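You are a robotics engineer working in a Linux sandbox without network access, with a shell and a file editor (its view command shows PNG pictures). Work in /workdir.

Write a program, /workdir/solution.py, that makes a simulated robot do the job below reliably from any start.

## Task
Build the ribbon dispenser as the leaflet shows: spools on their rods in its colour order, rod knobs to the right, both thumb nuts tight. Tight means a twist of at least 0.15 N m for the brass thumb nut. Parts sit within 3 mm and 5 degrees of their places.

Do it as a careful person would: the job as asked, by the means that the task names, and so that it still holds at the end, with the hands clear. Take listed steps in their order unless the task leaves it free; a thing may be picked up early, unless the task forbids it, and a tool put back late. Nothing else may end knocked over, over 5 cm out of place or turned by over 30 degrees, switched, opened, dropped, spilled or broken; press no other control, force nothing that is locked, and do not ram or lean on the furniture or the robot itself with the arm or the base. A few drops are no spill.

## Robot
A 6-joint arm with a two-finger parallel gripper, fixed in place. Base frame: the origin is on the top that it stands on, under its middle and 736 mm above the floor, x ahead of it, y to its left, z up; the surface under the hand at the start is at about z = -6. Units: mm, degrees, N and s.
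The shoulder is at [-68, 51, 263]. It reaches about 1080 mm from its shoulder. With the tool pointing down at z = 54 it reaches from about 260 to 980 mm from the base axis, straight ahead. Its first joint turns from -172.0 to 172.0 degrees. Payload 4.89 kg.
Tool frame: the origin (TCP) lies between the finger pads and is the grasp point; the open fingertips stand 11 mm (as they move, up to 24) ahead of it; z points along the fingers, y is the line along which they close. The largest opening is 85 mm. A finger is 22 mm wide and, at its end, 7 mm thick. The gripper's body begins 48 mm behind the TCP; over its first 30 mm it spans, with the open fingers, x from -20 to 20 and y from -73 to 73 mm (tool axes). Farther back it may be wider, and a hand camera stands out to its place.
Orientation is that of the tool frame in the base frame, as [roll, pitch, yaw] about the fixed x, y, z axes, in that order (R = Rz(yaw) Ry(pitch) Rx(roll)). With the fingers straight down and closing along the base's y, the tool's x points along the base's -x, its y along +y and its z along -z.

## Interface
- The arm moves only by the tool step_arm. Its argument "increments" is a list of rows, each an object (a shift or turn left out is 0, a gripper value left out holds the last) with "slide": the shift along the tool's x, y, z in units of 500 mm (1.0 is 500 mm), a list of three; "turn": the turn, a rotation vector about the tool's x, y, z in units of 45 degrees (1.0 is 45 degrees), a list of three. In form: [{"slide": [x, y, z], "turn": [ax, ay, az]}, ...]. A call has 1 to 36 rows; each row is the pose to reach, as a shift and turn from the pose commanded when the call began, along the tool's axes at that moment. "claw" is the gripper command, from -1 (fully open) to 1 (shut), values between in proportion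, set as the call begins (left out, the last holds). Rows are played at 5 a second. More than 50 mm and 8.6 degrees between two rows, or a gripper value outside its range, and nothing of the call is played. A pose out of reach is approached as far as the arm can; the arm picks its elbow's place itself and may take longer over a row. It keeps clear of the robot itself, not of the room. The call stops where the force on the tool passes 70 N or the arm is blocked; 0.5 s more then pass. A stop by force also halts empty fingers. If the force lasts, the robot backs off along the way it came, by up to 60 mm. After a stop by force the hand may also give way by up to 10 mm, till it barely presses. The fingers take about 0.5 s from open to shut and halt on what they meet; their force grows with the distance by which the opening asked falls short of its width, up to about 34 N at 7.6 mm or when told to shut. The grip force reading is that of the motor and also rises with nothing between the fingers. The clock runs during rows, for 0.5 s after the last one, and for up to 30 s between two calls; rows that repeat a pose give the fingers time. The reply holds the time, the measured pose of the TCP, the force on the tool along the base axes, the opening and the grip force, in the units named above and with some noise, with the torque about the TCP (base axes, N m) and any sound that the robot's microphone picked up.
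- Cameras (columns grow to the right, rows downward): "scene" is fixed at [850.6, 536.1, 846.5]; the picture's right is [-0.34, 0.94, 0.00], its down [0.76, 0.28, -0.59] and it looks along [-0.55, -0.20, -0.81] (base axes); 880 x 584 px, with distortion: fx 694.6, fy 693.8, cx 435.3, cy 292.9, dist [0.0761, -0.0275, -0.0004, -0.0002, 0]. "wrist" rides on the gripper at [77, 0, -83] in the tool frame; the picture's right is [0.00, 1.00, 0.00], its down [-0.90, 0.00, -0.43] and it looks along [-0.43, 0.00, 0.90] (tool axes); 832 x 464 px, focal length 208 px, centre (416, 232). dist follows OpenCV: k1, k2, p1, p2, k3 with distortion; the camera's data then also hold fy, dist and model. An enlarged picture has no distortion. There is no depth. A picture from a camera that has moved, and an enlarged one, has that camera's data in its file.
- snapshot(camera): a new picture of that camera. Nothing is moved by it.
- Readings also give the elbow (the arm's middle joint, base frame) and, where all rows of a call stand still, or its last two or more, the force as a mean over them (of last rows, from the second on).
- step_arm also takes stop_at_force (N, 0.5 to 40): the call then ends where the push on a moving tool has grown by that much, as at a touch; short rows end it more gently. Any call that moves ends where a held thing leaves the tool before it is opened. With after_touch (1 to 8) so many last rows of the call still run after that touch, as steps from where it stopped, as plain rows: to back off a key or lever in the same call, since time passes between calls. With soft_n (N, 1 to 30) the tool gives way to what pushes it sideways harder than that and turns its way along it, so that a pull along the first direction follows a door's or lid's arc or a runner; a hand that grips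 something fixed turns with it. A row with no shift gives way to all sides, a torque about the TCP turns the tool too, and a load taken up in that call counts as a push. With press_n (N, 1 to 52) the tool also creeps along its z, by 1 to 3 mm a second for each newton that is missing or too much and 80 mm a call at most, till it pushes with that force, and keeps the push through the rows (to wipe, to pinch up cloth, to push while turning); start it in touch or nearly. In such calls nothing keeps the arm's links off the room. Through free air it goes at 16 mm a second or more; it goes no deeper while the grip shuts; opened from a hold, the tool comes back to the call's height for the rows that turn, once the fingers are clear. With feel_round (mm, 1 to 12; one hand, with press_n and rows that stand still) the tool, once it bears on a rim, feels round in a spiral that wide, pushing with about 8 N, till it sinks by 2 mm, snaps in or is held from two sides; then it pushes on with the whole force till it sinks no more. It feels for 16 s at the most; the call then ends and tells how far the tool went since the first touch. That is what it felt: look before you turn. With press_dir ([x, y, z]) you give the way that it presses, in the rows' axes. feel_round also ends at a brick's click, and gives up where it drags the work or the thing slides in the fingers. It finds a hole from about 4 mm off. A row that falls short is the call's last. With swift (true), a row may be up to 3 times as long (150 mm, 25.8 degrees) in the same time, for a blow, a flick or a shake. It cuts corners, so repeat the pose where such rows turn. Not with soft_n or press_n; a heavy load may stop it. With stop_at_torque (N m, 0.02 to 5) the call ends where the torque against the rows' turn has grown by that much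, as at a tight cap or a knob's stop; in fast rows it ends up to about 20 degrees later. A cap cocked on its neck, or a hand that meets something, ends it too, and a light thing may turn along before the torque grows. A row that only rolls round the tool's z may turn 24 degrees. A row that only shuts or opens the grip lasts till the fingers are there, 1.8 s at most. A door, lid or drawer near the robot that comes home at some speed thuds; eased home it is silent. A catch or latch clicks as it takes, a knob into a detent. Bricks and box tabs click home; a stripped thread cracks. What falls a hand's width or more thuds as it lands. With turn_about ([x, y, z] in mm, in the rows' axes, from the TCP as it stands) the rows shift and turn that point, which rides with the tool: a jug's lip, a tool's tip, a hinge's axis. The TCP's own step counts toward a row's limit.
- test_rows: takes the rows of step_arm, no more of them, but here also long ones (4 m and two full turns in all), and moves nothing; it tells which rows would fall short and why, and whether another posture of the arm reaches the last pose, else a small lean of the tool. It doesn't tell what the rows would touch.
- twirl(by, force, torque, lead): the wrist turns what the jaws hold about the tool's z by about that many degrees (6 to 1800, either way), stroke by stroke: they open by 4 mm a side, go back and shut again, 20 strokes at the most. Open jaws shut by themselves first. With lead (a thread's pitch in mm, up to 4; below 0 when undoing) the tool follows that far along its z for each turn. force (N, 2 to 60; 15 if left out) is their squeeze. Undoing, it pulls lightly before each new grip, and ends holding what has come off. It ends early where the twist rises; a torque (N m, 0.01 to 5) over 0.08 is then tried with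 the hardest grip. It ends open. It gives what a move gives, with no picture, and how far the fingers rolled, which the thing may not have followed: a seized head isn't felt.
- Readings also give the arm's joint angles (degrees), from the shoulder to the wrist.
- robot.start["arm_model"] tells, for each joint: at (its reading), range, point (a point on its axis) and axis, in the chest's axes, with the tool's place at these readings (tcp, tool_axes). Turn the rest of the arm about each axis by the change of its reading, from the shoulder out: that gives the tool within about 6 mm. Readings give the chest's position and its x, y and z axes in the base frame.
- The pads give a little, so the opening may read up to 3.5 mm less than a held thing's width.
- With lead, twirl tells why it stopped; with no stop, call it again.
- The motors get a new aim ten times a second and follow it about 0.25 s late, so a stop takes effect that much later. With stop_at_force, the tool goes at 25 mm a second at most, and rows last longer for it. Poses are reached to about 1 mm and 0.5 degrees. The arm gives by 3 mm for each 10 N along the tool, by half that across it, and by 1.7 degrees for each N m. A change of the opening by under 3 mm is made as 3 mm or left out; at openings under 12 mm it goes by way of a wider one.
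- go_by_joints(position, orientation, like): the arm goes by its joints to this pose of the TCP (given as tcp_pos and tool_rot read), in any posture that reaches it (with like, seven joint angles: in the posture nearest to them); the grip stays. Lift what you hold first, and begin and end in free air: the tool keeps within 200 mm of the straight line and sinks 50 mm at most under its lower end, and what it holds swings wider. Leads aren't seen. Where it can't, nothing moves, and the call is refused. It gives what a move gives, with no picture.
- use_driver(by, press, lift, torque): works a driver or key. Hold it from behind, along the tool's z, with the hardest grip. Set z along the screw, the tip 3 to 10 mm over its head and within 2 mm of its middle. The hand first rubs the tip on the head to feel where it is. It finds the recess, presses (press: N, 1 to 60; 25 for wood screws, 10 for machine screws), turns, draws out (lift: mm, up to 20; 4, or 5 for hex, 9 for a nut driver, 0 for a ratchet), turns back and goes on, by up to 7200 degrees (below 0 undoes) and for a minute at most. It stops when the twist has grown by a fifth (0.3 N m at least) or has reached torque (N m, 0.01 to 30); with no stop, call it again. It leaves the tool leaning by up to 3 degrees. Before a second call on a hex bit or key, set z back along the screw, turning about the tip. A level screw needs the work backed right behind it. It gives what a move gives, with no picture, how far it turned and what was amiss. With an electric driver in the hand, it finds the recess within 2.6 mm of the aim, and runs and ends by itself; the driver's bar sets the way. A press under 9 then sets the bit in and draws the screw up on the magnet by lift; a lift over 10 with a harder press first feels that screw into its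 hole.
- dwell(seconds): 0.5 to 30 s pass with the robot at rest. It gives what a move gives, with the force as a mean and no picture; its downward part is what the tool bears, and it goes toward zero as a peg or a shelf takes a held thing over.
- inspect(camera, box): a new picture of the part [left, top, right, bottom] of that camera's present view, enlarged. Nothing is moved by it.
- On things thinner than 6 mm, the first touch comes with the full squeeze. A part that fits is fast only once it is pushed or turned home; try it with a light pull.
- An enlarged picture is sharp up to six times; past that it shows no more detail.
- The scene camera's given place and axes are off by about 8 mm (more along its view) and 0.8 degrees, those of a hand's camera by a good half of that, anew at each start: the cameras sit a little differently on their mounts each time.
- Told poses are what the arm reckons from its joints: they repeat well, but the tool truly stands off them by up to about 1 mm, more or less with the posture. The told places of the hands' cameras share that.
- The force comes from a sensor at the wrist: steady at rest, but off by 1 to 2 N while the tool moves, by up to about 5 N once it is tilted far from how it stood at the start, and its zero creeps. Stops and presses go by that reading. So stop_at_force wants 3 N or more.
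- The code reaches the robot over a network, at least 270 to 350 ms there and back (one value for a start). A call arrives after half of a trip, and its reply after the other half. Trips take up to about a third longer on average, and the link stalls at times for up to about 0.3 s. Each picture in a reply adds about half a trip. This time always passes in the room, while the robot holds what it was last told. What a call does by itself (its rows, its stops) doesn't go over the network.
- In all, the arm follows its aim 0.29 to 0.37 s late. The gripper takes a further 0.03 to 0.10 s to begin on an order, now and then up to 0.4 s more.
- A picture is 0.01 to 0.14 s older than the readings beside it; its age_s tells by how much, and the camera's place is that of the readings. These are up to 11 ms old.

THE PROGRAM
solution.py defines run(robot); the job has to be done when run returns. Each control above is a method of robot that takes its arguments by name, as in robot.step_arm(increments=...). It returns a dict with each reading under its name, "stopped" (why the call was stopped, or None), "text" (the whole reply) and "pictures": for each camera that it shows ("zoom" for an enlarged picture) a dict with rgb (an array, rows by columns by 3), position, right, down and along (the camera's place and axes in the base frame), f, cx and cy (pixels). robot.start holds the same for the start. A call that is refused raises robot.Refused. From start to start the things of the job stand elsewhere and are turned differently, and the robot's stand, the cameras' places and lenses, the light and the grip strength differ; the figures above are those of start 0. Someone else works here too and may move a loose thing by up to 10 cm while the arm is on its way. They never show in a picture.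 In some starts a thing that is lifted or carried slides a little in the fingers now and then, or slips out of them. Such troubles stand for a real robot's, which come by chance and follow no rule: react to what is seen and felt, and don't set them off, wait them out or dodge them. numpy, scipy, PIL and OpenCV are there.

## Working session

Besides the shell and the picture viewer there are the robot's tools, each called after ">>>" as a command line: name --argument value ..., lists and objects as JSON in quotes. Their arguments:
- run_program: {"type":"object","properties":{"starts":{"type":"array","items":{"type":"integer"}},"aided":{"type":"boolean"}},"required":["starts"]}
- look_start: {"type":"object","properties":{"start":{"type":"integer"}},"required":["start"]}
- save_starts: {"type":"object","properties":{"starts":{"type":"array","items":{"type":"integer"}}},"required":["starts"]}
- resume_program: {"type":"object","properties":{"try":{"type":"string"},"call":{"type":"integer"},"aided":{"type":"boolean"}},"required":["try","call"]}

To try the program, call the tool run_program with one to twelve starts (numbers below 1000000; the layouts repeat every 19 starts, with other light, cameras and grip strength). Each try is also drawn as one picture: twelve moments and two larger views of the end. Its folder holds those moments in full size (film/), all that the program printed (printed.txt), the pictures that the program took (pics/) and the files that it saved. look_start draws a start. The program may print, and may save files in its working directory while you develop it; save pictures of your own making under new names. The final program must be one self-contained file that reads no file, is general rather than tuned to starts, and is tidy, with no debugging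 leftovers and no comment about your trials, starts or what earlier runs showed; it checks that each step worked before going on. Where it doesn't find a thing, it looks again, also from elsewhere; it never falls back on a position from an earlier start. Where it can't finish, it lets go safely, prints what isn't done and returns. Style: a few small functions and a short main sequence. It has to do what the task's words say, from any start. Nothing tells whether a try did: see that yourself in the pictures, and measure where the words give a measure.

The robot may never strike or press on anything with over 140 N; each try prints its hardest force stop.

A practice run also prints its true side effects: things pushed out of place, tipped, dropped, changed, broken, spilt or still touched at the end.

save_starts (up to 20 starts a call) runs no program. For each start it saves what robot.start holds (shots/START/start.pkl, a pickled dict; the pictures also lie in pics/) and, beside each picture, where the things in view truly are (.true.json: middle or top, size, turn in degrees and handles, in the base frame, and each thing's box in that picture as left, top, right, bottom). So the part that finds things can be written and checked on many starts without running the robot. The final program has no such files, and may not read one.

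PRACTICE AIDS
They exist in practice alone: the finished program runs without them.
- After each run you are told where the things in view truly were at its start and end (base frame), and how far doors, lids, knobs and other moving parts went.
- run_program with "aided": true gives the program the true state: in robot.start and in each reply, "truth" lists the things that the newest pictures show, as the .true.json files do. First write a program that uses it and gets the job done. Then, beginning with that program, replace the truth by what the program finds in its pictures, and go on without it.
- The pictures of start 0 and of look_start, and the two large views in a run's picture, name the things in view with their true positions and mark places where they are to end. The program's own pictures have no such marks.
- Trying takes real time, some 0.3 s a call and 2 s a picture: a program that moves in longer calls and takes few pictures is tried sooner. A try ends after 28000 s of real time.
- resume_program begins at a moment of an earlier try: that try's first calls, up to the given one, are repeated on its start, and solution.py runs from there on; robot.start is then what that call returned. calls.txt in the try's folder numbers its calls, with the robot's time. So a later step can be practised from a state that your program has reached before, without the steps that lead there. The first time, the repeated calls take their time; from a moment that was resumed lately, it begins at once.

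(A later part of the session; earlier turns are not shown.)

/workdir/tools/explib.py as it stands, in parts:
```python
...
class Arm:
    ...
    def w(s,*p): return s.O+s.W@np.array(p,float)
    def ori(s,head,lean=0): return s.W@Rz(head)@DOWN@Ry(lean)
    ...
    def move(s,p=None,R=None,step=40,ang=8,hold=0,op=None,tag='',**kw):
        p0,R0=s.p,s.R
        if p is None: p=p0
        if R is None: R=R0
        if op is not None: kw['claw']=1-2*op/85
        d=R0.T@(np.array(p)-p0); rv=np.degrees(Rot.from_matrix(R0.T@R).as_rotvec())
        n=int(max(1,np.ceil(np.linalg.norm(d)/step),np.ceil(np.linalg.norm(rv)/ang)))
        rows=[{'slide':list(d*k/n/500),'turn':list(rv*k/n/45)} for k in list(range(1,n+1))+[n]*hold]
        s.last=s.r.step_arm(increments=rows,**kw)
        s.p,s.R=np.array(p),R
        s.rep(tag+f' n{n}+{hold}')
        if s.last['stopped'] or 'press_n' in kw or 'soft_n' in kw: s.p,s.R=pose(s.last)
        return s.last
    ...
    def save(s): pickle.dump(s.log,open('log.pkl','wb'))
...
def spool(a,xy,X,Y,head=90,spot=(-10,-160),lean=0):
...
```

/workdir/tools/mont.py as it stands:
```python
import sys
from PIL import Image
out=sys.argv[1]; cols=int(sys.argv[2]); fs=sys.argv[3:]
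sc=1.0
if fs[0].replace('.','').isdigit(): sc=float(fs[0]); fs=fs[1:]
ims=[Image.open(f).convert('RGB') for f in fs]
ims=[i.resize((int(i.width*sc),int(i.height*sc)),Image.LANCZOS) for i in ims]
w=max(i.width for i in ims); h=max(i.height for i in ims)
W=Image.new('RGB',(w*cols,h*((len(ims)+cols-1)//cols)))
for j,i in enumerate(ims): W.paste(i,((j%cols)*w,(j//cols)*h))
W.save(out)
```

>>> run_program --starts '[1]' --aided true

```text
start 1: the program crashed; ended at 111 s after 73 calls; force stops 0; side effects: none; picture: runs/005_start1/film.png
truly, at the start (base frame, mm): green side panel middle [91.0, 360.0, 36.0], turned 48.0 degrees; green side panel middle [128.0, 401.0, 36.0], turned 48.0 degrees; spool rod middle [328.0, 610.0, 21.0], turned -132.0 degrees; spool rod middle [365.0, 651.0, 21.0], turned -132.0 degrees; pink ribbon spool middle [160.0, 258.0, 15.0], turned 48.0 degrees; red ribbon spool middle [482.0, 594.0, 15.0], turned 48.0 degrees; yellow ribbon spool middle [479.0, 462.0, 15.0], turned 48.0 degrees; teal ribbon spool middle [249.0, 246.0, 15.0], turned -18.0 degrees; purple ribbon spool middle [419.0, 523.0, 15.0], turned 48.0 degrees; blue ribbon spool middle [217.0, 328.0, 15.0], turned 48.0 degrees; guide bar middle [399.0, 695.0, 21.0], turned 138.0 degrees; brass thumb nut middle [338.0, 312.0, 12.0], turned -66.0 degrees; brass thumb nut middle [410.0, 425.0, 12.0], turned -107.0 degrees; dispenser base middle [269.0, 469.0, 29.0], turned 48.0 degrees; cream work board middle [288.0, 452.0, 9.0], turned 48.0 degrees
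truly, at the end (base frame, mm): spool rod middle [365.0, 651.0, 21.0], turned -132.0 degrees; pink ribbon spool middle [160.0, 258.0, 15.0], turned 48.0 degrees; red ribbon spool middle [482.0, 594.0, 15.0], turned 48.0 degrees; yellow ribbon spool middle [479.0, 462.0, 15.0], turned 48.0 degrees; teal ribbon spool middle [249.0, 246.0, 15.0], turned -18.0 degrees; purple ribbon spool middle [419.0, 523.0, 15.0], turned 48.0 degrees; guide bar middle [399.0, 695.0, 21.0], turned 138.0 degrees; brass thumb nut middle [338.0, 312.0, 12.0], turned -66.0 degrees; brass thumb nut middle [410.0, 425.0, 12.0], turned -107.0 degrees
.38  -11.92] [  36.91   -7.7  -107.47] F [2.27 2.71 0.1 ] T [-0.39  0.3  -0.09] op 0.0 30.9 False t 96.1 ['mean force: [-0.65, 3.45, 0.0]']
 n10+0 at [158.9   16.31 301.  ] err [168.9  176.31 169.46] [  36.61   -7.63 -107.61] F [1.98 2.73 0.  ] T [-0.38  0.26 -0.11] op 0.0 29.9 False t 99.2 []
shot 20
 n12+0 at [193.61   3.17 318.1 ] err [217.61 -43.83 185.56] [-44.81 -20.1  169.74] F [ 1.84  2.74 -0.4 ] T [-0.39  0.21 -0.12] op 0.0 30.7 False t 101.3 ['out of reach, approached as far as the arm can: row 3 (row 3: joint 6 at its end (1 is at the shoulder); short by 11.0 mm and 5.0 degrees)']
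 n1+2 at [200.63   5.98 306.  ] err [224.63 -41.02 187.46] [-44.8  -20.05 169.64] F [ 1.41  2.62 -0.2 ] T [-0.37  0.18 -0.11] op 0.0 30.1 False t 102.9 ['mean force: [-0.77, 3.01, -0.08]']
  fix n6+1 at [431.08 -16.22 258.1 ] err [634.78 -96.03 289.53] [-45.09 -19.97 169.23] F [ 1.58  3.03 -1.3 ] T [-0.4   0.11 -0.13] op 0.0 30.7 False t 106.3 []
  fix n10+1 at [523.58 -30.48 275.4 ] err [1091.35 -160.87  418.49] [-44.79 -20.16 168.47] F [ 2.22  1.87 -0.2 ] T [-0.28  0.28 -0.04] op 0.0 30.6 False t 109.0 ['out of reach, approached as far as the arm can: row 3 (row 3: joint 3, 6 at its end (1 is at the shoulder); short by 20.0 mm and 1.0 degrees)']
  fix n12+1 at [524.39 -31.24 274.9 ] err [1530.22 -223.61  543.48] [-44.95 -20.29 168.45] F [1.92 2.8  0.4 ] T [-0.41  0.29 -0.11] op 0.0 30.3 False t 110.2 ['out of reach, approached as far as the arm can: row 1 (row 1: joint 3, 6 at its end (1 is at the shoulder); short by 38.0 mm and 0.0 degrees)']
shot 21
Traceback (most recent call last):
  File "solution.py", line 80, in run
    spool(a,(-179.8,-134.1),-24,47)
    ~~~~~^^^^^^^^^^^^^^^^^^^^^^^^^^
  File "solution.py", line 68, in spool
    a.move(p4-[0,0,4],step=2.5,stop_at_force=4,tag='place'); a.shot([370,230,570,390],'scene')
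    ~~~~~~^^^^^^^^^^^^^^^^^^^^^^^^^^^^^^^^^^^^^^^^^^^^^^^^^
  File "solution.py", line 27, in move
    s.last=s.r.step_arm(increments=rows,**kw)
           ~~~~~~~~~~~~^^^^^^^^^^^^^^^^^^^^^^
Refused: the rows must be a list of 1 to 36 entries
```

```bash
cd /workdir; d=$(ls -d runs/* | tail -1); cat $d/printed.txt | sed 's/ T \[[^]]*\]//; s/the force on the tool changed by as much as was asked; the commanded pose now lies on the row.s line, as far along as the tool got//' | grep -v ^shot; ls $d/pics/*.png | xargs -n1 basename | tr '\n' ' '
```

```text
 n18+0 at [-144.91   60.06  109.5 ] err [ 0.09  0.06 -0.5 ] [-0.2  0.1  0.1] F [ 0.32 -0.65  0.1 ] op 30.1 0.0 False t 4.5 []
 n4+2 at [-145.55   60.03   60.9 ] err [-0.55  0.03 -0.1 ] [-0.2  0.1  0.1] F [ 0.81 -0.75  0.3 ] op 30.1 0.0 False t 6.8 ['mean force: [0.95, 0.25, 0.42]']
  fix n1+1 at [-144.44   59.68   61.  ] err [ 0.12 -0.3  -0.08] [-0.1  0.1  0.1] F [ 0.56 -0.03  0.9 ] op 30.1 0.1 False t 8.2 []
  fix n1+1 at [-145.27   60.01   61.  ] err [-0.26 -0.22 -0.08] [-0.2  0.1  0.1] F [1.03 0.65 0.9 ] op 30.1 0.0 False t 9.5 []
close n1+1 at [-145.27   60.01   61.1 ] err [-0.26 -0.22  0.02] [-0.2  0.1  0.1] F [ 0.19 -0.51  1.  ] op 8.0 38.2 False t 11.7 ['mean force: [0.34, 0.5, 0.77]']
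lift n6+2 at [-145.19   60.08   94.9 ] err [-0.19  0.08 -0.1 ] [-0.2  0.1  0.1] F [ 0.32 -0.65 -0.7 ] op 8.0 37.7 False t 14.3 ['mean force: [0.65, -0.43, -0.82]']
 n5+0 at [40.83 17.12 95.3 ] err [0.33 0.12 0.3 ] [-0.1  0.1  0.1] F [ 0.23  0.34 -0.4 ] op 8.0 37.9 False t 17.4 []
 n1+2 at [40.71 17.41 84.4 ] err [0.21 0.41 0.4 ] [-0.2  0.1  0.1] F [ 0.77 -0.11  0.7 ] op 8.0 37.6 False t 19.0 ['mean force: [0.58, 0.64, 0.44]']
  fix n1+1 at [40.5  17.49 83.4 ] err [ 0.16  0.82 -0.28] [-0.2  0.1  0.1] F [ 1.18 -0.42  0.7 ] op 8.0 37.4 False t 20.4 []
  fix n1+1 at [40.09 16.45 84.5 ] err [-0.25  0.17  0.34] [-0.2  0.1  0.1] F [ 0.77 -0.11 -0.1 ] op 8.0 37.3 False t 21.8 []
  fix n1+1 at [40.79 17.62 84.4 ] err [0.12 0.9  0.64] [-0.2  0.1  0.1] F [ 0.66 -0.88  0.3 ] op 8.0 37.4 False t 23.2 []
insert n24+0 at [40.65 17.63 66.9 ] err [-0.02  0.91  7.14] [-0.1  0.1  0.1] F [ 0.84 -0.19  1.  ] op 8.0 37.6 True t 29.4 ["stopped in row 22: "]
insert n8+0 at [40.71 17.55 66.9 ] err [ 0.07 -0.07  8.  ] [0. 0. 0.] F [0.64 0.04 0.9 ] op 8.0 37.7 True t 31.8 ["stopped in row 8: "]
 n1+1 at [40.71 17.55 66.9 ] err [0. 0. 0.] [0. 0. 0.] F [ 0.7  -0.18  0.5 ] op 30.1 0.1 False t 33.4 ['mean force: [0.5, 0.53, 0.25]']
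 n2+0 at [ 40.16  16.52 109.4 ] err [-0.34 -0.48 -0.6 ] [0. 0. 0.] F [-0.02 -0.42 -0.1 ] op 30.1 0.1 False t 34.9 []
   TRUE green side panel [-200.64   59.94   31.8 ] 48.0 0 [ 1.8 60.8]
   TRUE green side panel [40.71 17.55 37.8 ] 48.0 0 [ 7.8 66.8]
   TRUE purple ribbon spool [139.96 -74.74  10.8 ] 48.0 0 [-0.2 21.8]
   TRUE blue ribbon spool [-140.11  -55.11   10.8 ] 48.0 0 [-0.2 21.8]
   TRUE guide bar [254.4   55.21  16.8 ] 138.0 0 [11.8 20.8]
 n7+0 at [-200.59   59.58  109.3 ] err [-0.79 -0.22 -0.7 ] [-0.2 -0.   0.1] F [ 0.3   0.41 -0.7 ] op 30.1 0.0 False t 37.9 []
 n4+2 at [-199.81   59.61   60.5 ] err [-0.01 -0.19 -0.5 ] [-0.1  0.1  0.1] F [ 0.28 -0.16  0.2 ] op 30.1 0.0 False t 40.1 ['mean force: [0.48, 0.12, 0.03]']
  fix n1+1 at [-199.81   59.61   60.5 ] err [-0.02 -0.34 -0.9 ] [-0.1  0.1  0.1] F [-0.1  -0.49  0.6 ] op 30.1 0.0 False t 41.5 []
  fix n1+1 at [-199.81   59.61   60.5 ] err [-0.03 -0.49 -1.3 ] [-0.1  0.1  0.1] F [ 0.19 -0.36  0.1 ] op 30.1 0.1 False t 42.9 []
  fix n1+1 at [-199.41   60.51   61.6 ] err [ 0.36  0.26 -0.6 ] [-0.1  0.1  0.1] F [ 1.21  0.15 -0.5 ] op 30.1 0.0 False t 44.3 []
close n1+1 at [-199.56   60.38   61.6 ] err [ 0.22  0.13 -0.6 ] [ 0.3 -0.2  0.1] F [ 0.13 -0.15  0.4 ] op 8.0 37.9 False t 46.5 ['mean force: [0.41, 0.31, 0.37]']
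lift n6+2 at [-200.     59.98   94.3 ] err [-0.2   0.18 -0.7 ] [ 0.3 -0.2  0.1] F [ 0.15  0.13 -0.2 ] op 8.0 37.1 False t 49.1 ['mean force: [0.19, -0.03, -0.21]']
 n5+0 at [-40.2   16.55  94.3 ] err [ 0.3  -0.45 -0.7 ] [ 0.3 -0.1  0.1] F [ 0.21 -0.08  0.  ] op 8.0 37.9 False t 52.4 []
 n1+2 at [-40.32  16.98  84.  ] err [ 0.18 -0.02  0.  ] [ 0.3 -0.2  0.1] F [ 0.51  0.33 -0.1 ] op 8.0 37.9 False t 53.9 ['mean force: [0.55, 0.78, -0.22]']
insert n24+0 at [-40.31  17.12  80.  ] err [ 0.19  0.12 20.  ] [ 0.3 -0.2  0.1] F [ 0.63 -0.1   0.2 ] op 8.0 37.5 True t 57.6 ["stopped in row 8: "]
insert n8+0 at [-40.6   17.14  72.6 ] err [-0.28  0.01  0.6 ] [0. 0. 0.] F [0.37 0.33 0.  ] op 8.0 38.2 False t 60.1 []
 n1+1 at [-40.74  17.15  72.6 ] err [-0.42  0.02  0.6 ] [0. 0. 0.] F [ 0.14 -0.01  0.8 ] op 30.1 0.2 False t 61.7 ['mean force: [0.11, 0.13, 0.38]']
 n1+0 at [-40.82  16.94 110.2 ] err [-0.32 -0.06  0.2 ] [ 0.  -0.1 -0. ] F [ 0.23  0.34 -0.1 ] op 30.1 0.1 False t 62.9 []
   TRUE green side panel [-40.75  16.86  37.8 ] 48.0 0 [ 7.8 66.8]
   TRUE green side panel [40.71 17.55 37.8 ] 48.0 0 [ 7.8 66.8]
   TRUE purple ribbon spool [139.96 -74.74  10.8 ] 48.0 0 [-0.2 21.8]
   TRUE blue ribbon spool [-140.11  -55.11   10.8 ] 48.0 0 [-0.2 21.8]
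   TRUE guide bar [254.4   55.21  16.8 ] 138.0 0 [11.8 20.8]
 n23+0 at [-99.17 -47.98 112.6 ] err [80.63 92.86 -2.7 ] [ -0.13  39.88 -96.73] F [1.8  1.89 0.3 ] op 72.4 0.0 False t 66.6 ['out of reach, approached as far as the arm can: row 10 (row 10: joint 6 at its end (1 is at the shoulder); short by 4.0 mm and 3.0 degrees)']
 n2+0 at [-121.87  -21.72   63.3 ] err [ 57.93 119.12   8.  ] [ -0.23  39.94 -96.88] F [1.96 2.3  0.9 ] op 72.4 0.1 False t 68.0 []
 n3+1 at [-132.87   -8.76   39.8 ] err [ 46.93 132.09  14.5 ] [ -0.21  39.83 -96.79] F [1.72 0.48 3.5 ] op 74.5 1.0 False t 69.8 []
close n1+1 at [-133.74   -7.79   43.4 ] err [ 46.06 133.05  18.1 ] [  0.18  39.91 -96.55] F [-1.67  3.2  14.7 ] op 0.0 28.2 False t 72.5 ['mean force: [-2.82, 1.87, 10.72]']
 n2+0 at [-107.21  -39.34   96.8 ] err [ 72.59 101.5    1.5 ] [  0.13  40.01 -96.55] F [ 1.45  1.98 -0.8 ] op 0.0 27.9 False t 74.4 []
 n12+0 at [-107.23  -42.46   94.3 ] err [-97.23 103.24  11.56] [  60.05  -41.26 -105.05] F [ 1.09  1.93 -0.1 ] op 0.0 28.1 False t 76.2 ['out of reach, approached as far as the arm can: row 1 (row 1: joint 6 at its end (1 is at the shoulder); short by 11.0 mm and 5.0 degrees)']
   TRUE pink ribbon spool [-230.27  -59.59   10.8 ] 48.0 0 [-0.2 21.8]
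   TRUE red ribbon spool [234.88 -74.05  10.8 ] 48.0 0 [-0.2 21.8]
   TRUE yellow ribbon spool [ 134.78 -160.15   10.8 ] 48.0 0 [-0.2 21.8]
   TRUE teal ribbon spool [-179.64 -133.76   10.8 ] -18.0 0 [-0.2 21.8]
   TRUE purple ribbon spool [139.96 -74.74  10.8 ] 48.0 0 [-0.2 21.8]
   TRUE blue ribbon spool [-134.77  -34.15   10.8 ] 48.0 0 [-0.2 21.8]
 n2+0 at [-68.45 -44.28  73.6 ] err [-58.45 101.42  34.86] [  59.88  -41.25 -105.09] F [1.27 1.28 0.4 ] op 0.0 28.4 False t 78.7 []
stand n10+0 at [-61.19 -44.87  69.1 ] err [-51.19 100.83  40.36] [  59.98  -41.18 -105.1 ] F [-2.29  3.59  1.  ] op 0.0 28.2 False t 81.8 []
 n1+1 at [-60.14 -45.    68.3 ] err [-50.14 100.7   39.56] [  60.01  -41.51 -104.82] F [1.07 1.5  0.9 ] op 66.1 0.1 False t 83.7 ['mean force: [-1.45, 0.36, 0.34]']
 n2+0 at [-99.81 -42.64  89.6 ] err [-89.81 103.07  15.86] [  60.01  -41.51 -104.82] F [1.43 1.55 0.6 ] op 66.1 0.2 False t 85.6 []
 n6+1 at [-103.26  -41.04   88.3 ] err [-93.26 118.96   1.76] [  36.76   -7.66 -107.54] F [ 1.57  2.89 -0.6 ] op 66.1 0.0 False t 87.0 ["out of reach, approached as far as the arm can: row 2 (row 2: the arm would meet the robot's body; short by 2.0 mm and 5.0 degrees)"]
 n3+2 at [-81.47 -31.77  50.9 ] err [-71.47 128.23   9.36] [  36.91   -7.7  -107.47] F [ 1.86  3.02 -0.5 ] op 66.1 0.0 False t 89.7 ['mean force: [-0.76, 3.53, -0.17]']
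  fix n3+1 at [-105.67  -34.33   34.  ] err [-152.85  228.26   -0.05] [  36.91   -7.7  -107.47] F [2.13 2.86 0.1 ] op 66.1 0.0 False t 90.9 ["out of reach, approached as far as the arm can: row 1 (row 1: the arm would meet the robot's body; short by 10.0 mm and 0.0 degrees)"]
  fix n4+1 at [-105.6   -34.26   34.1 ] err [-229.31  328.86   -5.97] [  36.91   -7.7  -107.47] F [2.35 2.92 0.1 ] op 66.1 0.0 False t 92.1 ["out of reach, approached as far as the arm can: row 1 (row 1: the arm would meet the robot's body; short by 32.0 mm and 0.0 degrees)"]
  fix n4+1 at [-105.6   -34.26   34.1 ] err [-305.79  429.45  -11.92] [  36.91   -7.7  -107.47] F [ 2.4   2.56 -0.1 ] op 66.1 0.1 False t 93.3 ["out of reach, approached as far as the arm can: row 1 (row 1: the arm would meet the robot's body; short by 32.0 mm and 0.0 degrees)"]
close n1+1 at [-105.53  -34.33   34.1 ] err [-305.72  429.38  -11.92] [  36.91   -7.7  -107.47] F [2.27 2.71 0.1 ] op 0.0 30.9 False t 96.1 ['mean force: [-0.65, 3.45, 0.0]']
 n10+0 at [158.9   16.31 301.  ] err [168.9  176.31 169.46] [  36.61   -7.63 -107.61] F [1.98 2.73 0.  ] op 0.0 29.9 False t 99.2 []
 n12+0 at [193.61   3.17 318.1 ] err [217.61 -43.83 185.56] [-44.81 -20.1  169.74] F [ 1.84  2.74 -0.4 ] op 0.0 30.7 False t 101.3 ['out of reach, approached as far as the arm can: row 3 (row 3: joint 6 at its end (1 is at the shoulder); short by 11.0 mm and 5.0 degrees)']
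 n1+2 at [200.63   5.98 306.  ] err [224.63 -41.02 187.46] [-44.8  -20.05 169.64] F [ 1.41  2.62 -0.2 ] op 0.0 30.1 False t 102.9 ['mean force: [-0.77, 3.01, -0.08]']
  fix n6+1 at [431.08 -16.22 258.1 ] err [634.78 -96.03 289.53] [-45.09 -19.97 169.23] F [ 1.58  3.03 -1.3 ] op 0.0 30.7 False t 106.3 []
  fix n10+1 at [523.58 -30.48 275.4 ] err [1091.35 -160.87  418.49] [-44.79 -20.16 168.47] F [ 2.22  1.87 -0.2 ] op 0.0 30.6 False t 109.0 ['out of reach, approached as far as the arm can: row 3 (row 3: joint 3, 6 at its end (1 is at the shoulder); short by 20.0 mm and 1.0 degrees)']
  fix n12+1 at [524.39 -31.24 274.9 ] err [1530.22 -223.61  543.48] [-44.95 -20.29 168.45] F [1.92 2.8  0.4 ] op 0.0 30.3 False t 110.2 ['out of reach, approached as far as the arm can: row 1 (row 1: joint 3, 6 at its end (1 is at the shoulder); short by 38.0 mm and 0.0 degrees)']
Traceback (most recent call last):
  File "solution.py", line 80, in run
    spool(a,(-179.8,-134.1),-24,47)
    ~~~~~^^^^^^^^^^^^^^^^^^^^^^^^^^
  File "solution.py", line 68, in spool
    a.move(p4-[0,0,4],step=2.5,stop_at_force=4,tag='place'); a.shot([370,230,570,390],'scene')
    ~~~~~~^^^^^^^^^^^^^^^^^^^^^^^^^^^^^^^^^^^^^^^^^^^^^^^^^
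  File "solution.py", line 27, in move
    s.last=s.r.step_arm(increments=rows,**kw)
           ~~~~~~~~~~~~^^^^^^^^^^^^^^^^^^^^^^
Refused: the rows must be a list of 1 to 36 entries
000_scene.png 000_wrist.png 006_zoom.png 010_zoom.png 011_zoom.png 018_zoom.png 019_zoom.png 026_zoom.png 033_zoom.png 037_zoom.png 038_zoom.png 042_zoom.png 043_zoom.png 050_zoom.png 055_zoom.png 057_zoom.png 060_zoom.png 062_zoom.png 063_zoom.png 068_zoom.png 072_zoom.png 078_zoom.png 082_zoom.png 089_zoom.png 
```

```bash
cd /workdir; sed -n 38,46p runs/005_start1/calls.txt; cd runs/005_start1/pics;  python3 /workdir/tools/mont.py /tmp/a.png 2 006_zoom.png 010_zoom.png 011_zoom.png 019_zoom.png 042_zoom.png 050_zoom.png; cd /workdir
sed -i "s/        if s.last\['stopped'\] or 'press_n'/        assert 'out of reach' not in s.last['text']\n&/" tools/explib.py
cat tools/explib.py > solution.py; cat >> solution.py <<'E'
def run(robot):
    a=Arm(robot)
    a.move(a.w(-40,-30,140),a.ori(180))
    spool(a,(-179.8,-134.1),-24,47)
    a.save()
E
cat > tools/pr.sh <<'E'
#!/bin/bash
cd /workdir; d=${1:-$(ls -d runs/* | tail -1)}; echo $d; cat $d/printed.txt | sed 's/ T \[[^]]*\]//; s/the force on the tool changed by as much as was asked; the commanded pose now lies on the row.s line, as far along as the tool got//; s/.mean force: [^]]*].//' | grep -v -e ^shot -e '  fix'; ls $d/pics/*.png | xargs -n1 basename | tr '\n' ' '
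E
chmod +x tools/pr.sh
```

```text
38 61.7 s step_arm
39 62.9 s step_arm
40 63.3 s inspect
41 66.6 s step_arm
42 68.0 s step_arm
43 69.8 s step_arm
44 70.2 s inspect
45 72.5 s step_arm
46 72.8 s inspect
```

View /tmp/a.png

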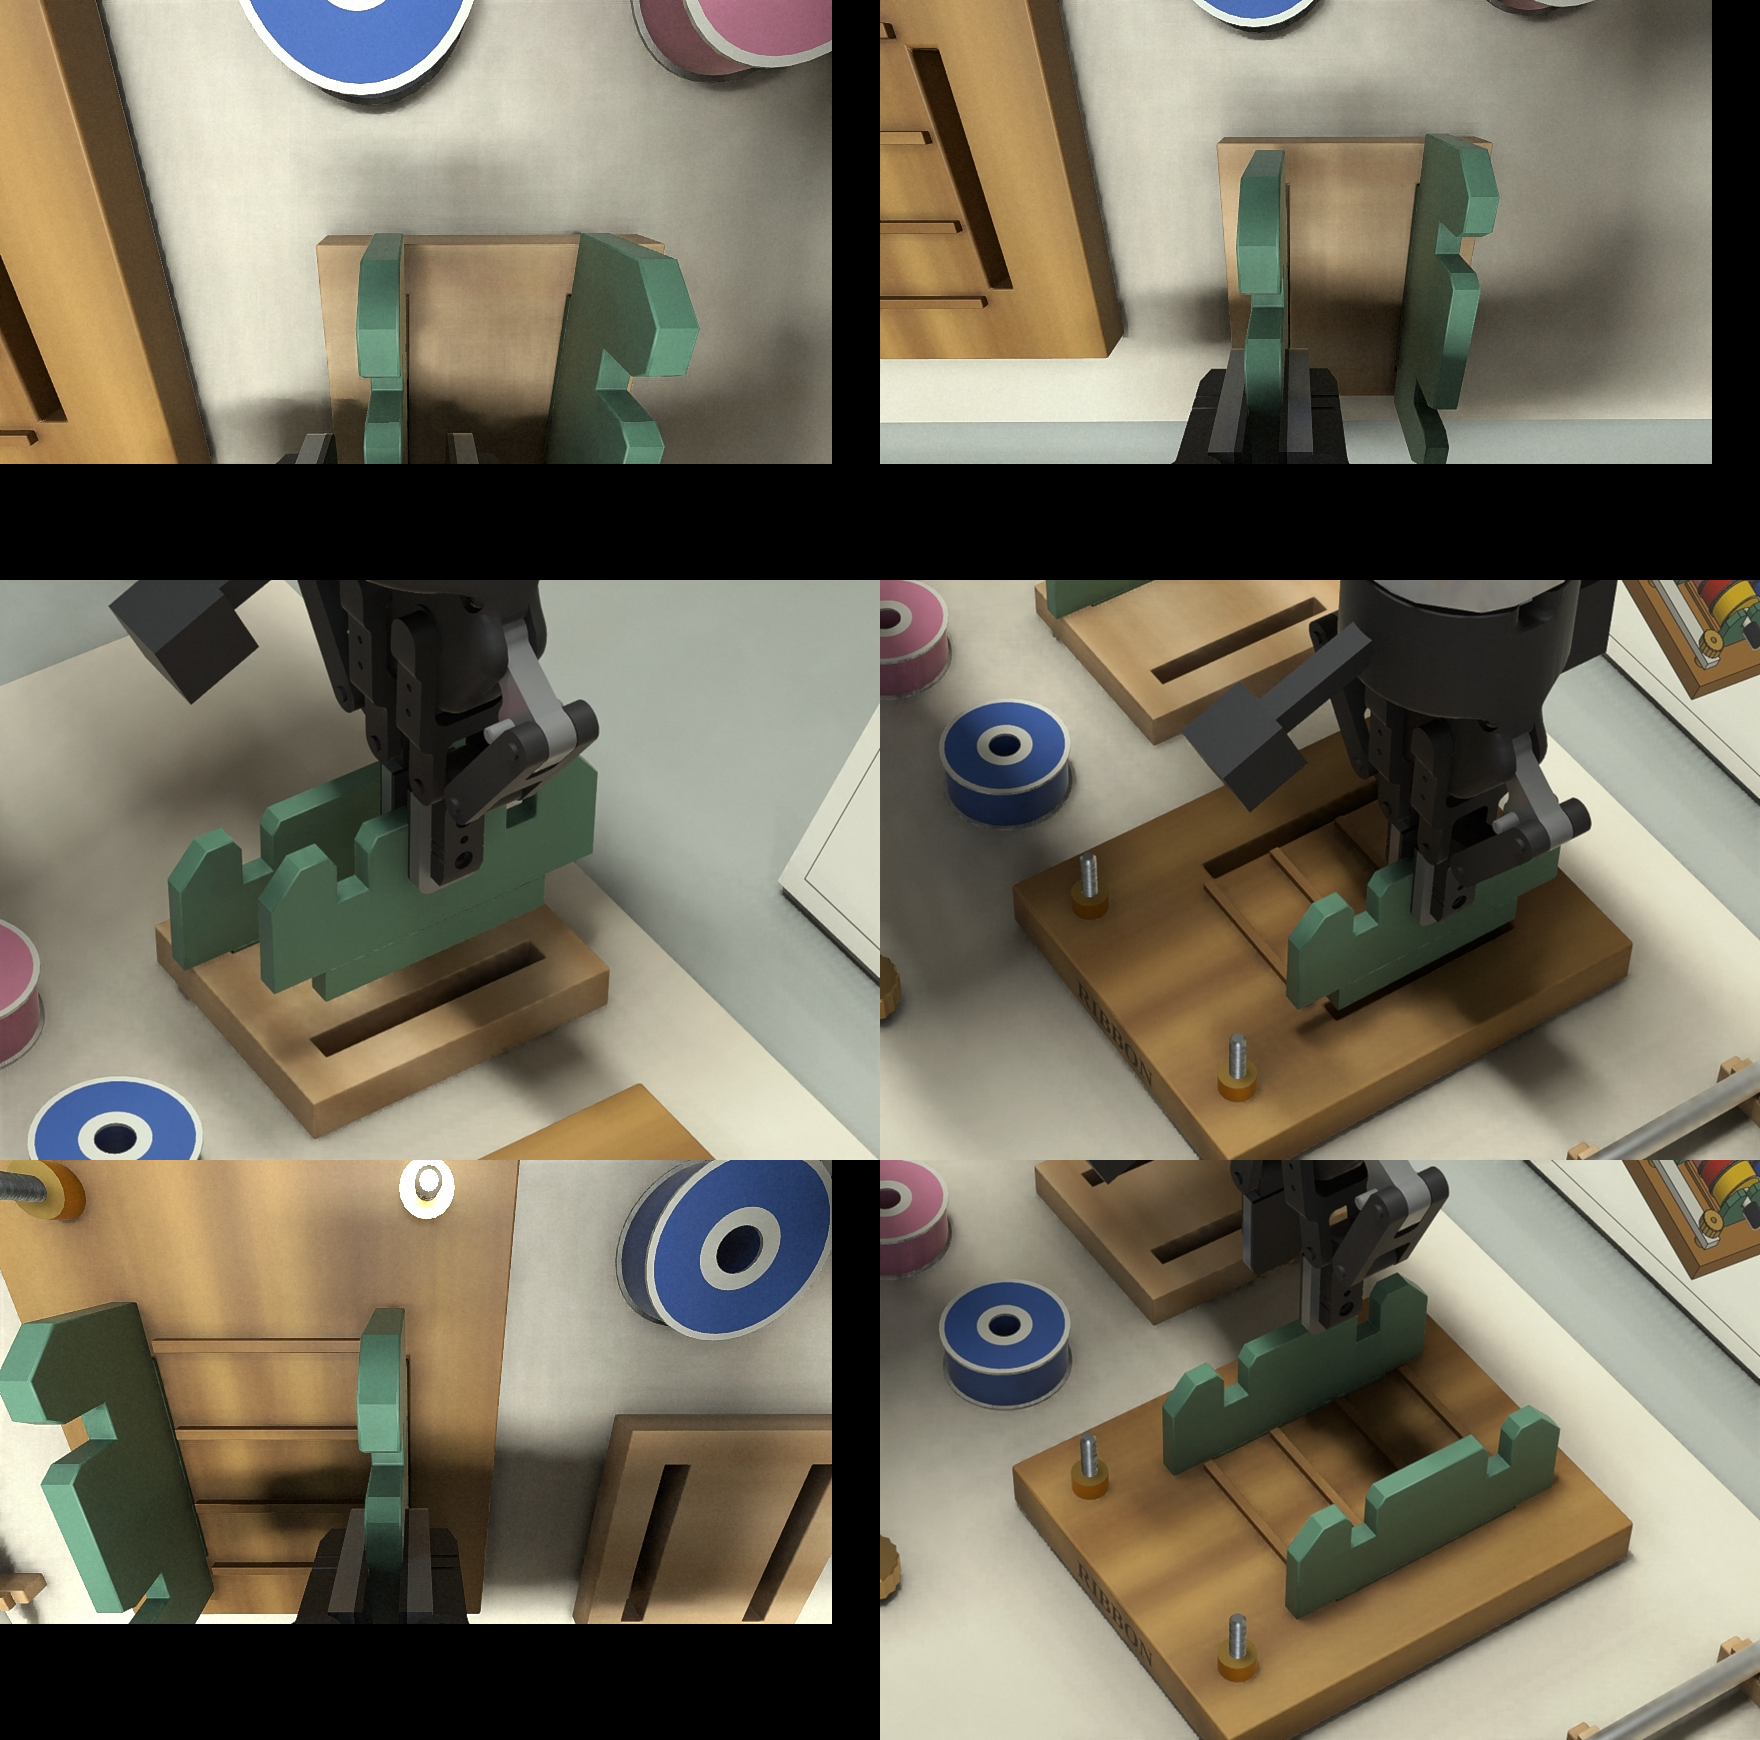

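>>> resume_program --try "runs/005_start1" --call 39 --aided true

```text
start 1: the program ran to its end; ended at 121 s after 35 calls; force stops 0; side effects: none; picture: runs/006_start1/film.png
truly, at the start (base frame, mm): green side panel middle [91.0, 360.0, 36.0], turned 48.0 degrees; green side panel middle [128.0, 401.0, 36.0], turned 48.0 degrees; spool rod middle [328.0, 610.0, 21.0], turned -132.0 degrees; spool rod middle [365.0, 651.0, 21.0], turned -132.0 degrees; pink ribbon spool middle [160.0, 258.0, 15.0], turned 48.0 degrees; red ribbon spool middle [482.0, 594.0, 15.0], turned 48.0 degrees; yellow ribbon spool middle [479.0, 462.0, 15.0], turned 48.0 degrees; teal ribbon spool middle [249.0, 246.0, 15.0], turned -18.0 degrees; purple ribbon spool middle [419.0, 523.0, 15.0], turned 48.0 degrees; blue ribbon spool middle [217.0, 328.0, 15.0], turned 48.0 degrees; guide bar middle [399.0, 695.0, 21.0], turned 138.0 degrees; brass thumb nut middle [338.0, 312.0, 12.0], turned -66.0 degrees; brass thumb nut middle [410.0, 425.0, 12.0], turned -107.0 degrees; dispenser base middle [269.0, 469.0, 29.0], turned 48.0 degrees; cream work board middle [288.0, 452.0, 9.0], turned 48.0 degrees
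truly, at the end (base frame, mm): green side panel middle [230.0, 450.0, 42.0], turned 48.0 degrees; green side panel middle [284.0, 511.0, 42.0], turned 48.0 degrees; spool rod middle [328.0, 610.0, 21.0], turned -132.0 degrees; spool rod middle [365.0, 651.0, 21.0], turned -132.0 degrees; pink ribbon spool middle [160.0, 258.0, 15.0], turned 48.0 degrees; red ribbon spool middle [482.0, 594.0, 15.0], turned 48.0 degrees; yellow ribbon spool middle [479.0, 462.0, 15.0], turned 48.0 degrees; teal ribbon spool middle [221.0, 484.0, 52.0], turned 139.0 degrees; purple ribbon spool middle [419.0, 523.0, 15.0], turned 48.0 degrees; blue ribbon spool middle [217.0, 328.0, 15.0], turned 48.0 degrees; guide bar middle [399.0, 695.0, 21.0], turned 138.0 degrees; brass thumb nut middle [338.0, 312.0, 12.0], turned -66.0 degrees; brass thumb nut middle [410.0, 425.0, 12.0], turned -107.0 degrees; dispenser base middle [270.0, 469.0, 29.0], turned 48.0 degrees; cream work board middle [288.0, 452.0, 9.0], turned 48.0 degrees; leaflet middle [100.0, 713.0, 131.0], turned 47.0 degrees
6+1 at [ -10.44 -159.97   86.6 ] err [-0.44  0.03  0.06] [-0.1 -0.2  0.2] F [ 0.62  1.1  -1.  ] T [-0.14  0.11  0.  ] op 66.1 0.0 False t 93.0 []
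shot 6
 n3+2 at [ -10.07 -159.78   41.6 ] err [-0.07  0.22  0.06] [-0.1 -0.1  0.2] F [ 0.14 -0.01  0.4 ] T [0.02 0.03 0.01] op 66.1 0.1 False t 95.5 ['mean force: [0.37, 0.25, 0.48]']
shot 7
close n1+1 at [ -10.14 -159.71   41.7 ] err [-0.14  0.29  0.16] [-0.1 -0.1  0.2] F [ 0.42 -0.02  0.9 ] T [0.02 0.08 0.02] op 51.1 37.6 False t 98.5 ['mean force: [0.19, 0.09, 0.69]']
 n3+0 at [ -10.35 -159.62  131.4 ] err [-0.35  0.38 -0.14] [-0.1 -0.1  0.2] F [ 0.98 -0.19  0.1 ] T [0.04 0.15 0.  ] op 51.1 37.8 False t 100.0 []
shot 8
 n12+0 at [-24.48  47.66 132.5 ] err [-0.48  0.66 -0.04] [-0.1 -0.2  0.2] F [ 0.81 -0.75 -0.5 ] T [0.13 0.13 0.01] op 51.1 37.4 False t 104.1 []
 n1+2 at [-24.43  47.31 118.4 ] err [-0.43  0.31 -0.14] [-0.1 -0.2  0.1] F [0.64 0.04 0.4 ] T [-0.    0.11  0.02] op 51.1 37.7 False t 105.7 ['mean force: [0.65, 0.73, -0.18]']
  fix n1+1 at [-24.29  47.3  118.4 ] err [-0.63  0.54 -0.25] [-0.1 -0.2  0.1] F [0.79 0.17 0.2 ] T [-0.01  0.12  0.02] op 51.1 37.2 False t 107.1 []
  fix n1+1 at [-24.29  47.3  118.4 ] err [-0.86  0.78 -0.35] [-0.1 -0.2  0.1] F [ 0.91 -0.26 -0.2 ] T [0.04 0.15 0.02] op 51.1 37.7 False t 108.5 []
  fix n1+1 at [-24.35  47.37 118.4 ] err [-1.15  1.09 -0.46] [-0.1 -0.2  0.1] F [ 0.85 -0.04 -0.1 ] T [0.01 0.13 0.02] op 51.1 37.4 False t 110.0 []
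shot 9
place n25+0 at [-24.44  47.16  63.6 ] err [-0.44  0.16  5.06] [ 0.  -0.2  0.1] F [1.17 0.79 0.4 ] T [-0.09  0.17  0.01] op 50.8 37.3 True t 116.5 ["stopped in row 25: the force on the tool changed by as much as was asked; the commanded pose now lies on the row's line, as far along as the tool got"]
shot 10
 n1+1 at [-24.44  47.16  63.5 ] err [ 0.   0.  -0.1] [-0.1 -0.  -0. ] F [0.82 0.74 0.  ] T [-0.11  0.13  0.01] op 57.7 0.1 False t 118.6 ['mean force: [0.35, 0.92, 0.27]']
 n6+0 at [-25.07  47.27 123.6 ] err [-0.63  0.1   0.  ] [0. 0. 0.] F [ 0.65  0.32 -0.5 ] T [-0.04  0.1  -0.01] op 57.7 0.2 False t 120.8 []
shot 11
   TRUE pink ribbon spool [-230.27  -59.59   10.8 ] 48.0 0 [-0.2 21.8]
   TRUE red ribbon spool [234.88 -74.05  10.8 ] 48.0 0 [-0.2 21.8]
   TRUE yellow ribbon spool [ 134.78 -160.15   10.8 ] 48.0 0 [-0.2 21.8]
   TRUE teal ribbon spool [-21.51  46.3   47.8 ] 139.0 90 [14.8 81.8]
   TRUE purple ribbon spool [139.96 -74.74  10.8 ] 48.0 0 [-0.2 21.8]
   TRUE blue ribbon spool [-140.11  -55.11   10.8 ] 48.0 0 [-0.2 21.8]
```

```bash
/workdir/tools/pr.sh
```

```text
runs/006_start1
 n12+0 at [-40.11 -30.33 140.3 ] err [-0.11 -0.33  0.3 ] [-0.4  0.3 -0.3] F [0.67 0.6  0.6 ] op 30.1 0.0 False t 66.4 []
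 n13+0 at [-179.97 -140.11  116.5 ] err [-0.17  0.73  1.2 ] [-0.1   0.14 -0.26] F [ 0.85 -0.04  2.  ] op 72.4 0.0 False t 70.0 []
 n2+0 at [-180.28 -140.52   56.3 ] err [-0.48  0.32  1.  ] [-0.1   0.21  0.01] F [ 0.54 -0.59  1.1 ] op 72.4 0.0 False t 71.4 []
 n3+1 at [-180.02 -140.96   25.9 ] err [-0.22 -0.12  0.6 ] [-0.2   0.14 -0.16] F [ 1.03 -0.69  1.1 ] op 72.4 0.0 False t 73.2 []
close n1+1 at [-180.09 -141.03   26.1 ] err [-0.29 -0.19  0.8 ] [-0.2   0.21 -0.09] F [ 1.07 -1.19  1.7 ] op 50.8 38.0 False t 75.5 []
 n2+0 at [-180.57 -140.65   96.3 ] err [-0.77  0.19  1.  ] [-0.2   0.21 -0.09] F [ 0.8  -1.03  0.9 ] op 50.8 37.4 False t 77.6 []
 n12+0 at [  -9.91 -145.77   83.4 ] err [ 0.09 -0.07  0.66] [-0.2   0.21 -0.21] F [-0.05 -2.33 -1.2 ] op 50.8 37.4 False t 81.6 []
   TRUE pink ribbon spool [-230.27  -59.59   10.8 ] 48.0 0 [-0.2 21.8]
   TRUE red ribbon spool [234.88 -74.05  10.8 ] 48.0 0 [-0.2 21.8]
   TRUE yellow ribbon spool [ 134.78 -160.15   10.8 ] 48.0 0 [-0.2 21.8]
   TRUE teal ribbon spool [ -10.46 -161.74   75.8 ] 48.0 90 [ 41.8 109.8]
   TRUE purple ribbon spool [139.96 -74.74  10.8 ] 48.0 0 [-0.2 21.8]
   TRUE blue ribbon spool [-140.11  -55.11   10.8 ] 48.0 0 [-0.2 21.8]
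 n2+0 at [ -10.39 -146.88   39.5 ] err [-0.39 -1.18  0.76] [-0.1   0.21 -0.31] F [-0.08 -1.55 -1.1 ] op 50.8 37.9 False t 84.1 []
stand n10+0 at [ -10.37 -146.59   33.1 ] err [-0.37 -0.89  4.36] [-0.1   0.21 -0.31] F [ 0.07 -2.62 -0.9 ] op 50.8 37.4 True t 86.9 ["stopped in row 9: "]
 n1+1 at [ -10.45 -146.66   33.  ] err [-0.07 -0.07 -0.1 ] [0. 0. 0.] F [-0.28 -2.68 -1.4 ] op 66.1 0.0 False t 88.6 []
 n2+0 at [ -11.12 -146.06   78.5 ] err [-0.75  0.54  0.4 ] [-0.   -0.07  0.07] F [-0.18 -2.04 -1.3 ] op 66.1 0.0 False t 90.6 []
 n6+1 at [ -10.44 -159.97   86.6 ] err [-0.44  0.03  0.06] [-0.1 -0.2  0.2] F [ 0.62  1.1  -1.  ] op 66.1 0.0 False t 93.0 []
 n3+2 at [ -10.07 -159.78   41.6 ] err [-0.07  0.22  0.06] [-0.1 -0.1  0.2] F [ 0.14 -0.01  0.4 ] op 66.1 0.1 False t 95.5 []
close n1+1 at [ -10.14 -159.71   41.7 ] err [-0.14  0.29  0.16] [-0.1 -0.1  0.2] F [ 0.42 -0.02  0.9 ] op 51.1 37.6 False t 98.5 []
 n3+0 at [ -10.35 -159.62  131.4 ] err [-0.35  0.38 -0.14] [-0.1 -0.1  0.2] F [ 0.98 -0.19  0.1 ] op 51.1 37.8 False t 100.0 []
 n12+0 at [-24.48  47.66 132.5 ] err [-0.48  0.66 -0.04] [-0.1 -0.2  0.2] F [ 0.81 -0.75 -0.5 ] op 51.1 37.4 False t 104.1 []
 n1+2 at [-24.43  47.31 118.4 ] err [-0.43  0.31 -0.14] [-0.1 -0.2  0.1] F [0.64 0.04 0.4 ] op 51.1 37.7 False t 105.7 []
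place n25+0 at [-24.44  47.16  63.6 ] err [-0.44  0.16  5.06] [ 0.  -0.2  0.1] F [1.17 0.79 0.4 ] op 50.8 37.3 True t 116.5 ["stopped in row 25: "]
 n1+1 at [-24.44  47.16  63.5 ] err [ 0.   0.  -0.1] [-0.1 -0.  -0. ] F [0.82 0.74 0.  ] op 57.7 0.1 False t 118.6 []
 n6+0 at [-25.07  47.27 123.6 ] err [-0.63  0.1   0.  ] [0. 0. 0.] F [ 0.65  0.32 -0.5 ] op 57.7 0.2 False t 120.8 []
   TRUE pink ribbon spool [-230.27  -59.59   10.8 ] 48.0 0 [-0.2 21.8]
   TRUE red ribbon spool [234.88 -74.05  10.8 ] 48.0 0 [-0.2 21.8]
   TRUE yellow ribbon spool [ 134.78 -160.15   10.8 ] 48.0 0 [-0.2 21.8]
   TRUE teal ribbon spool [-21.51  46.3   47.8 ] 139.0 90 [14.8 81.8]
   TRUE purple ribbon spool [139.96 -74.74  10.8 ] 48.0 0 [-0.2 21.8]
   TRUE blue ribbon spool [-140.11  -55.11   10.8 ] 48.0 0 [-0.2 21.8]
056_zoom.png 059_zoom.png 061_zoom.png 064_zoom.png 065_zoom.png 070_zoom.png 074_zoom.png 076_zoom.png 080_zoom.png 088_zoom.png 091_zoom.png 094_zoom.png 
```

```bash
cd /workdir/runs/006_start1/pics;  python3 /workdir/tools/mont.py /tmp/a.png 3 0.7 *_zoom.png
```

```text
(no output)
```

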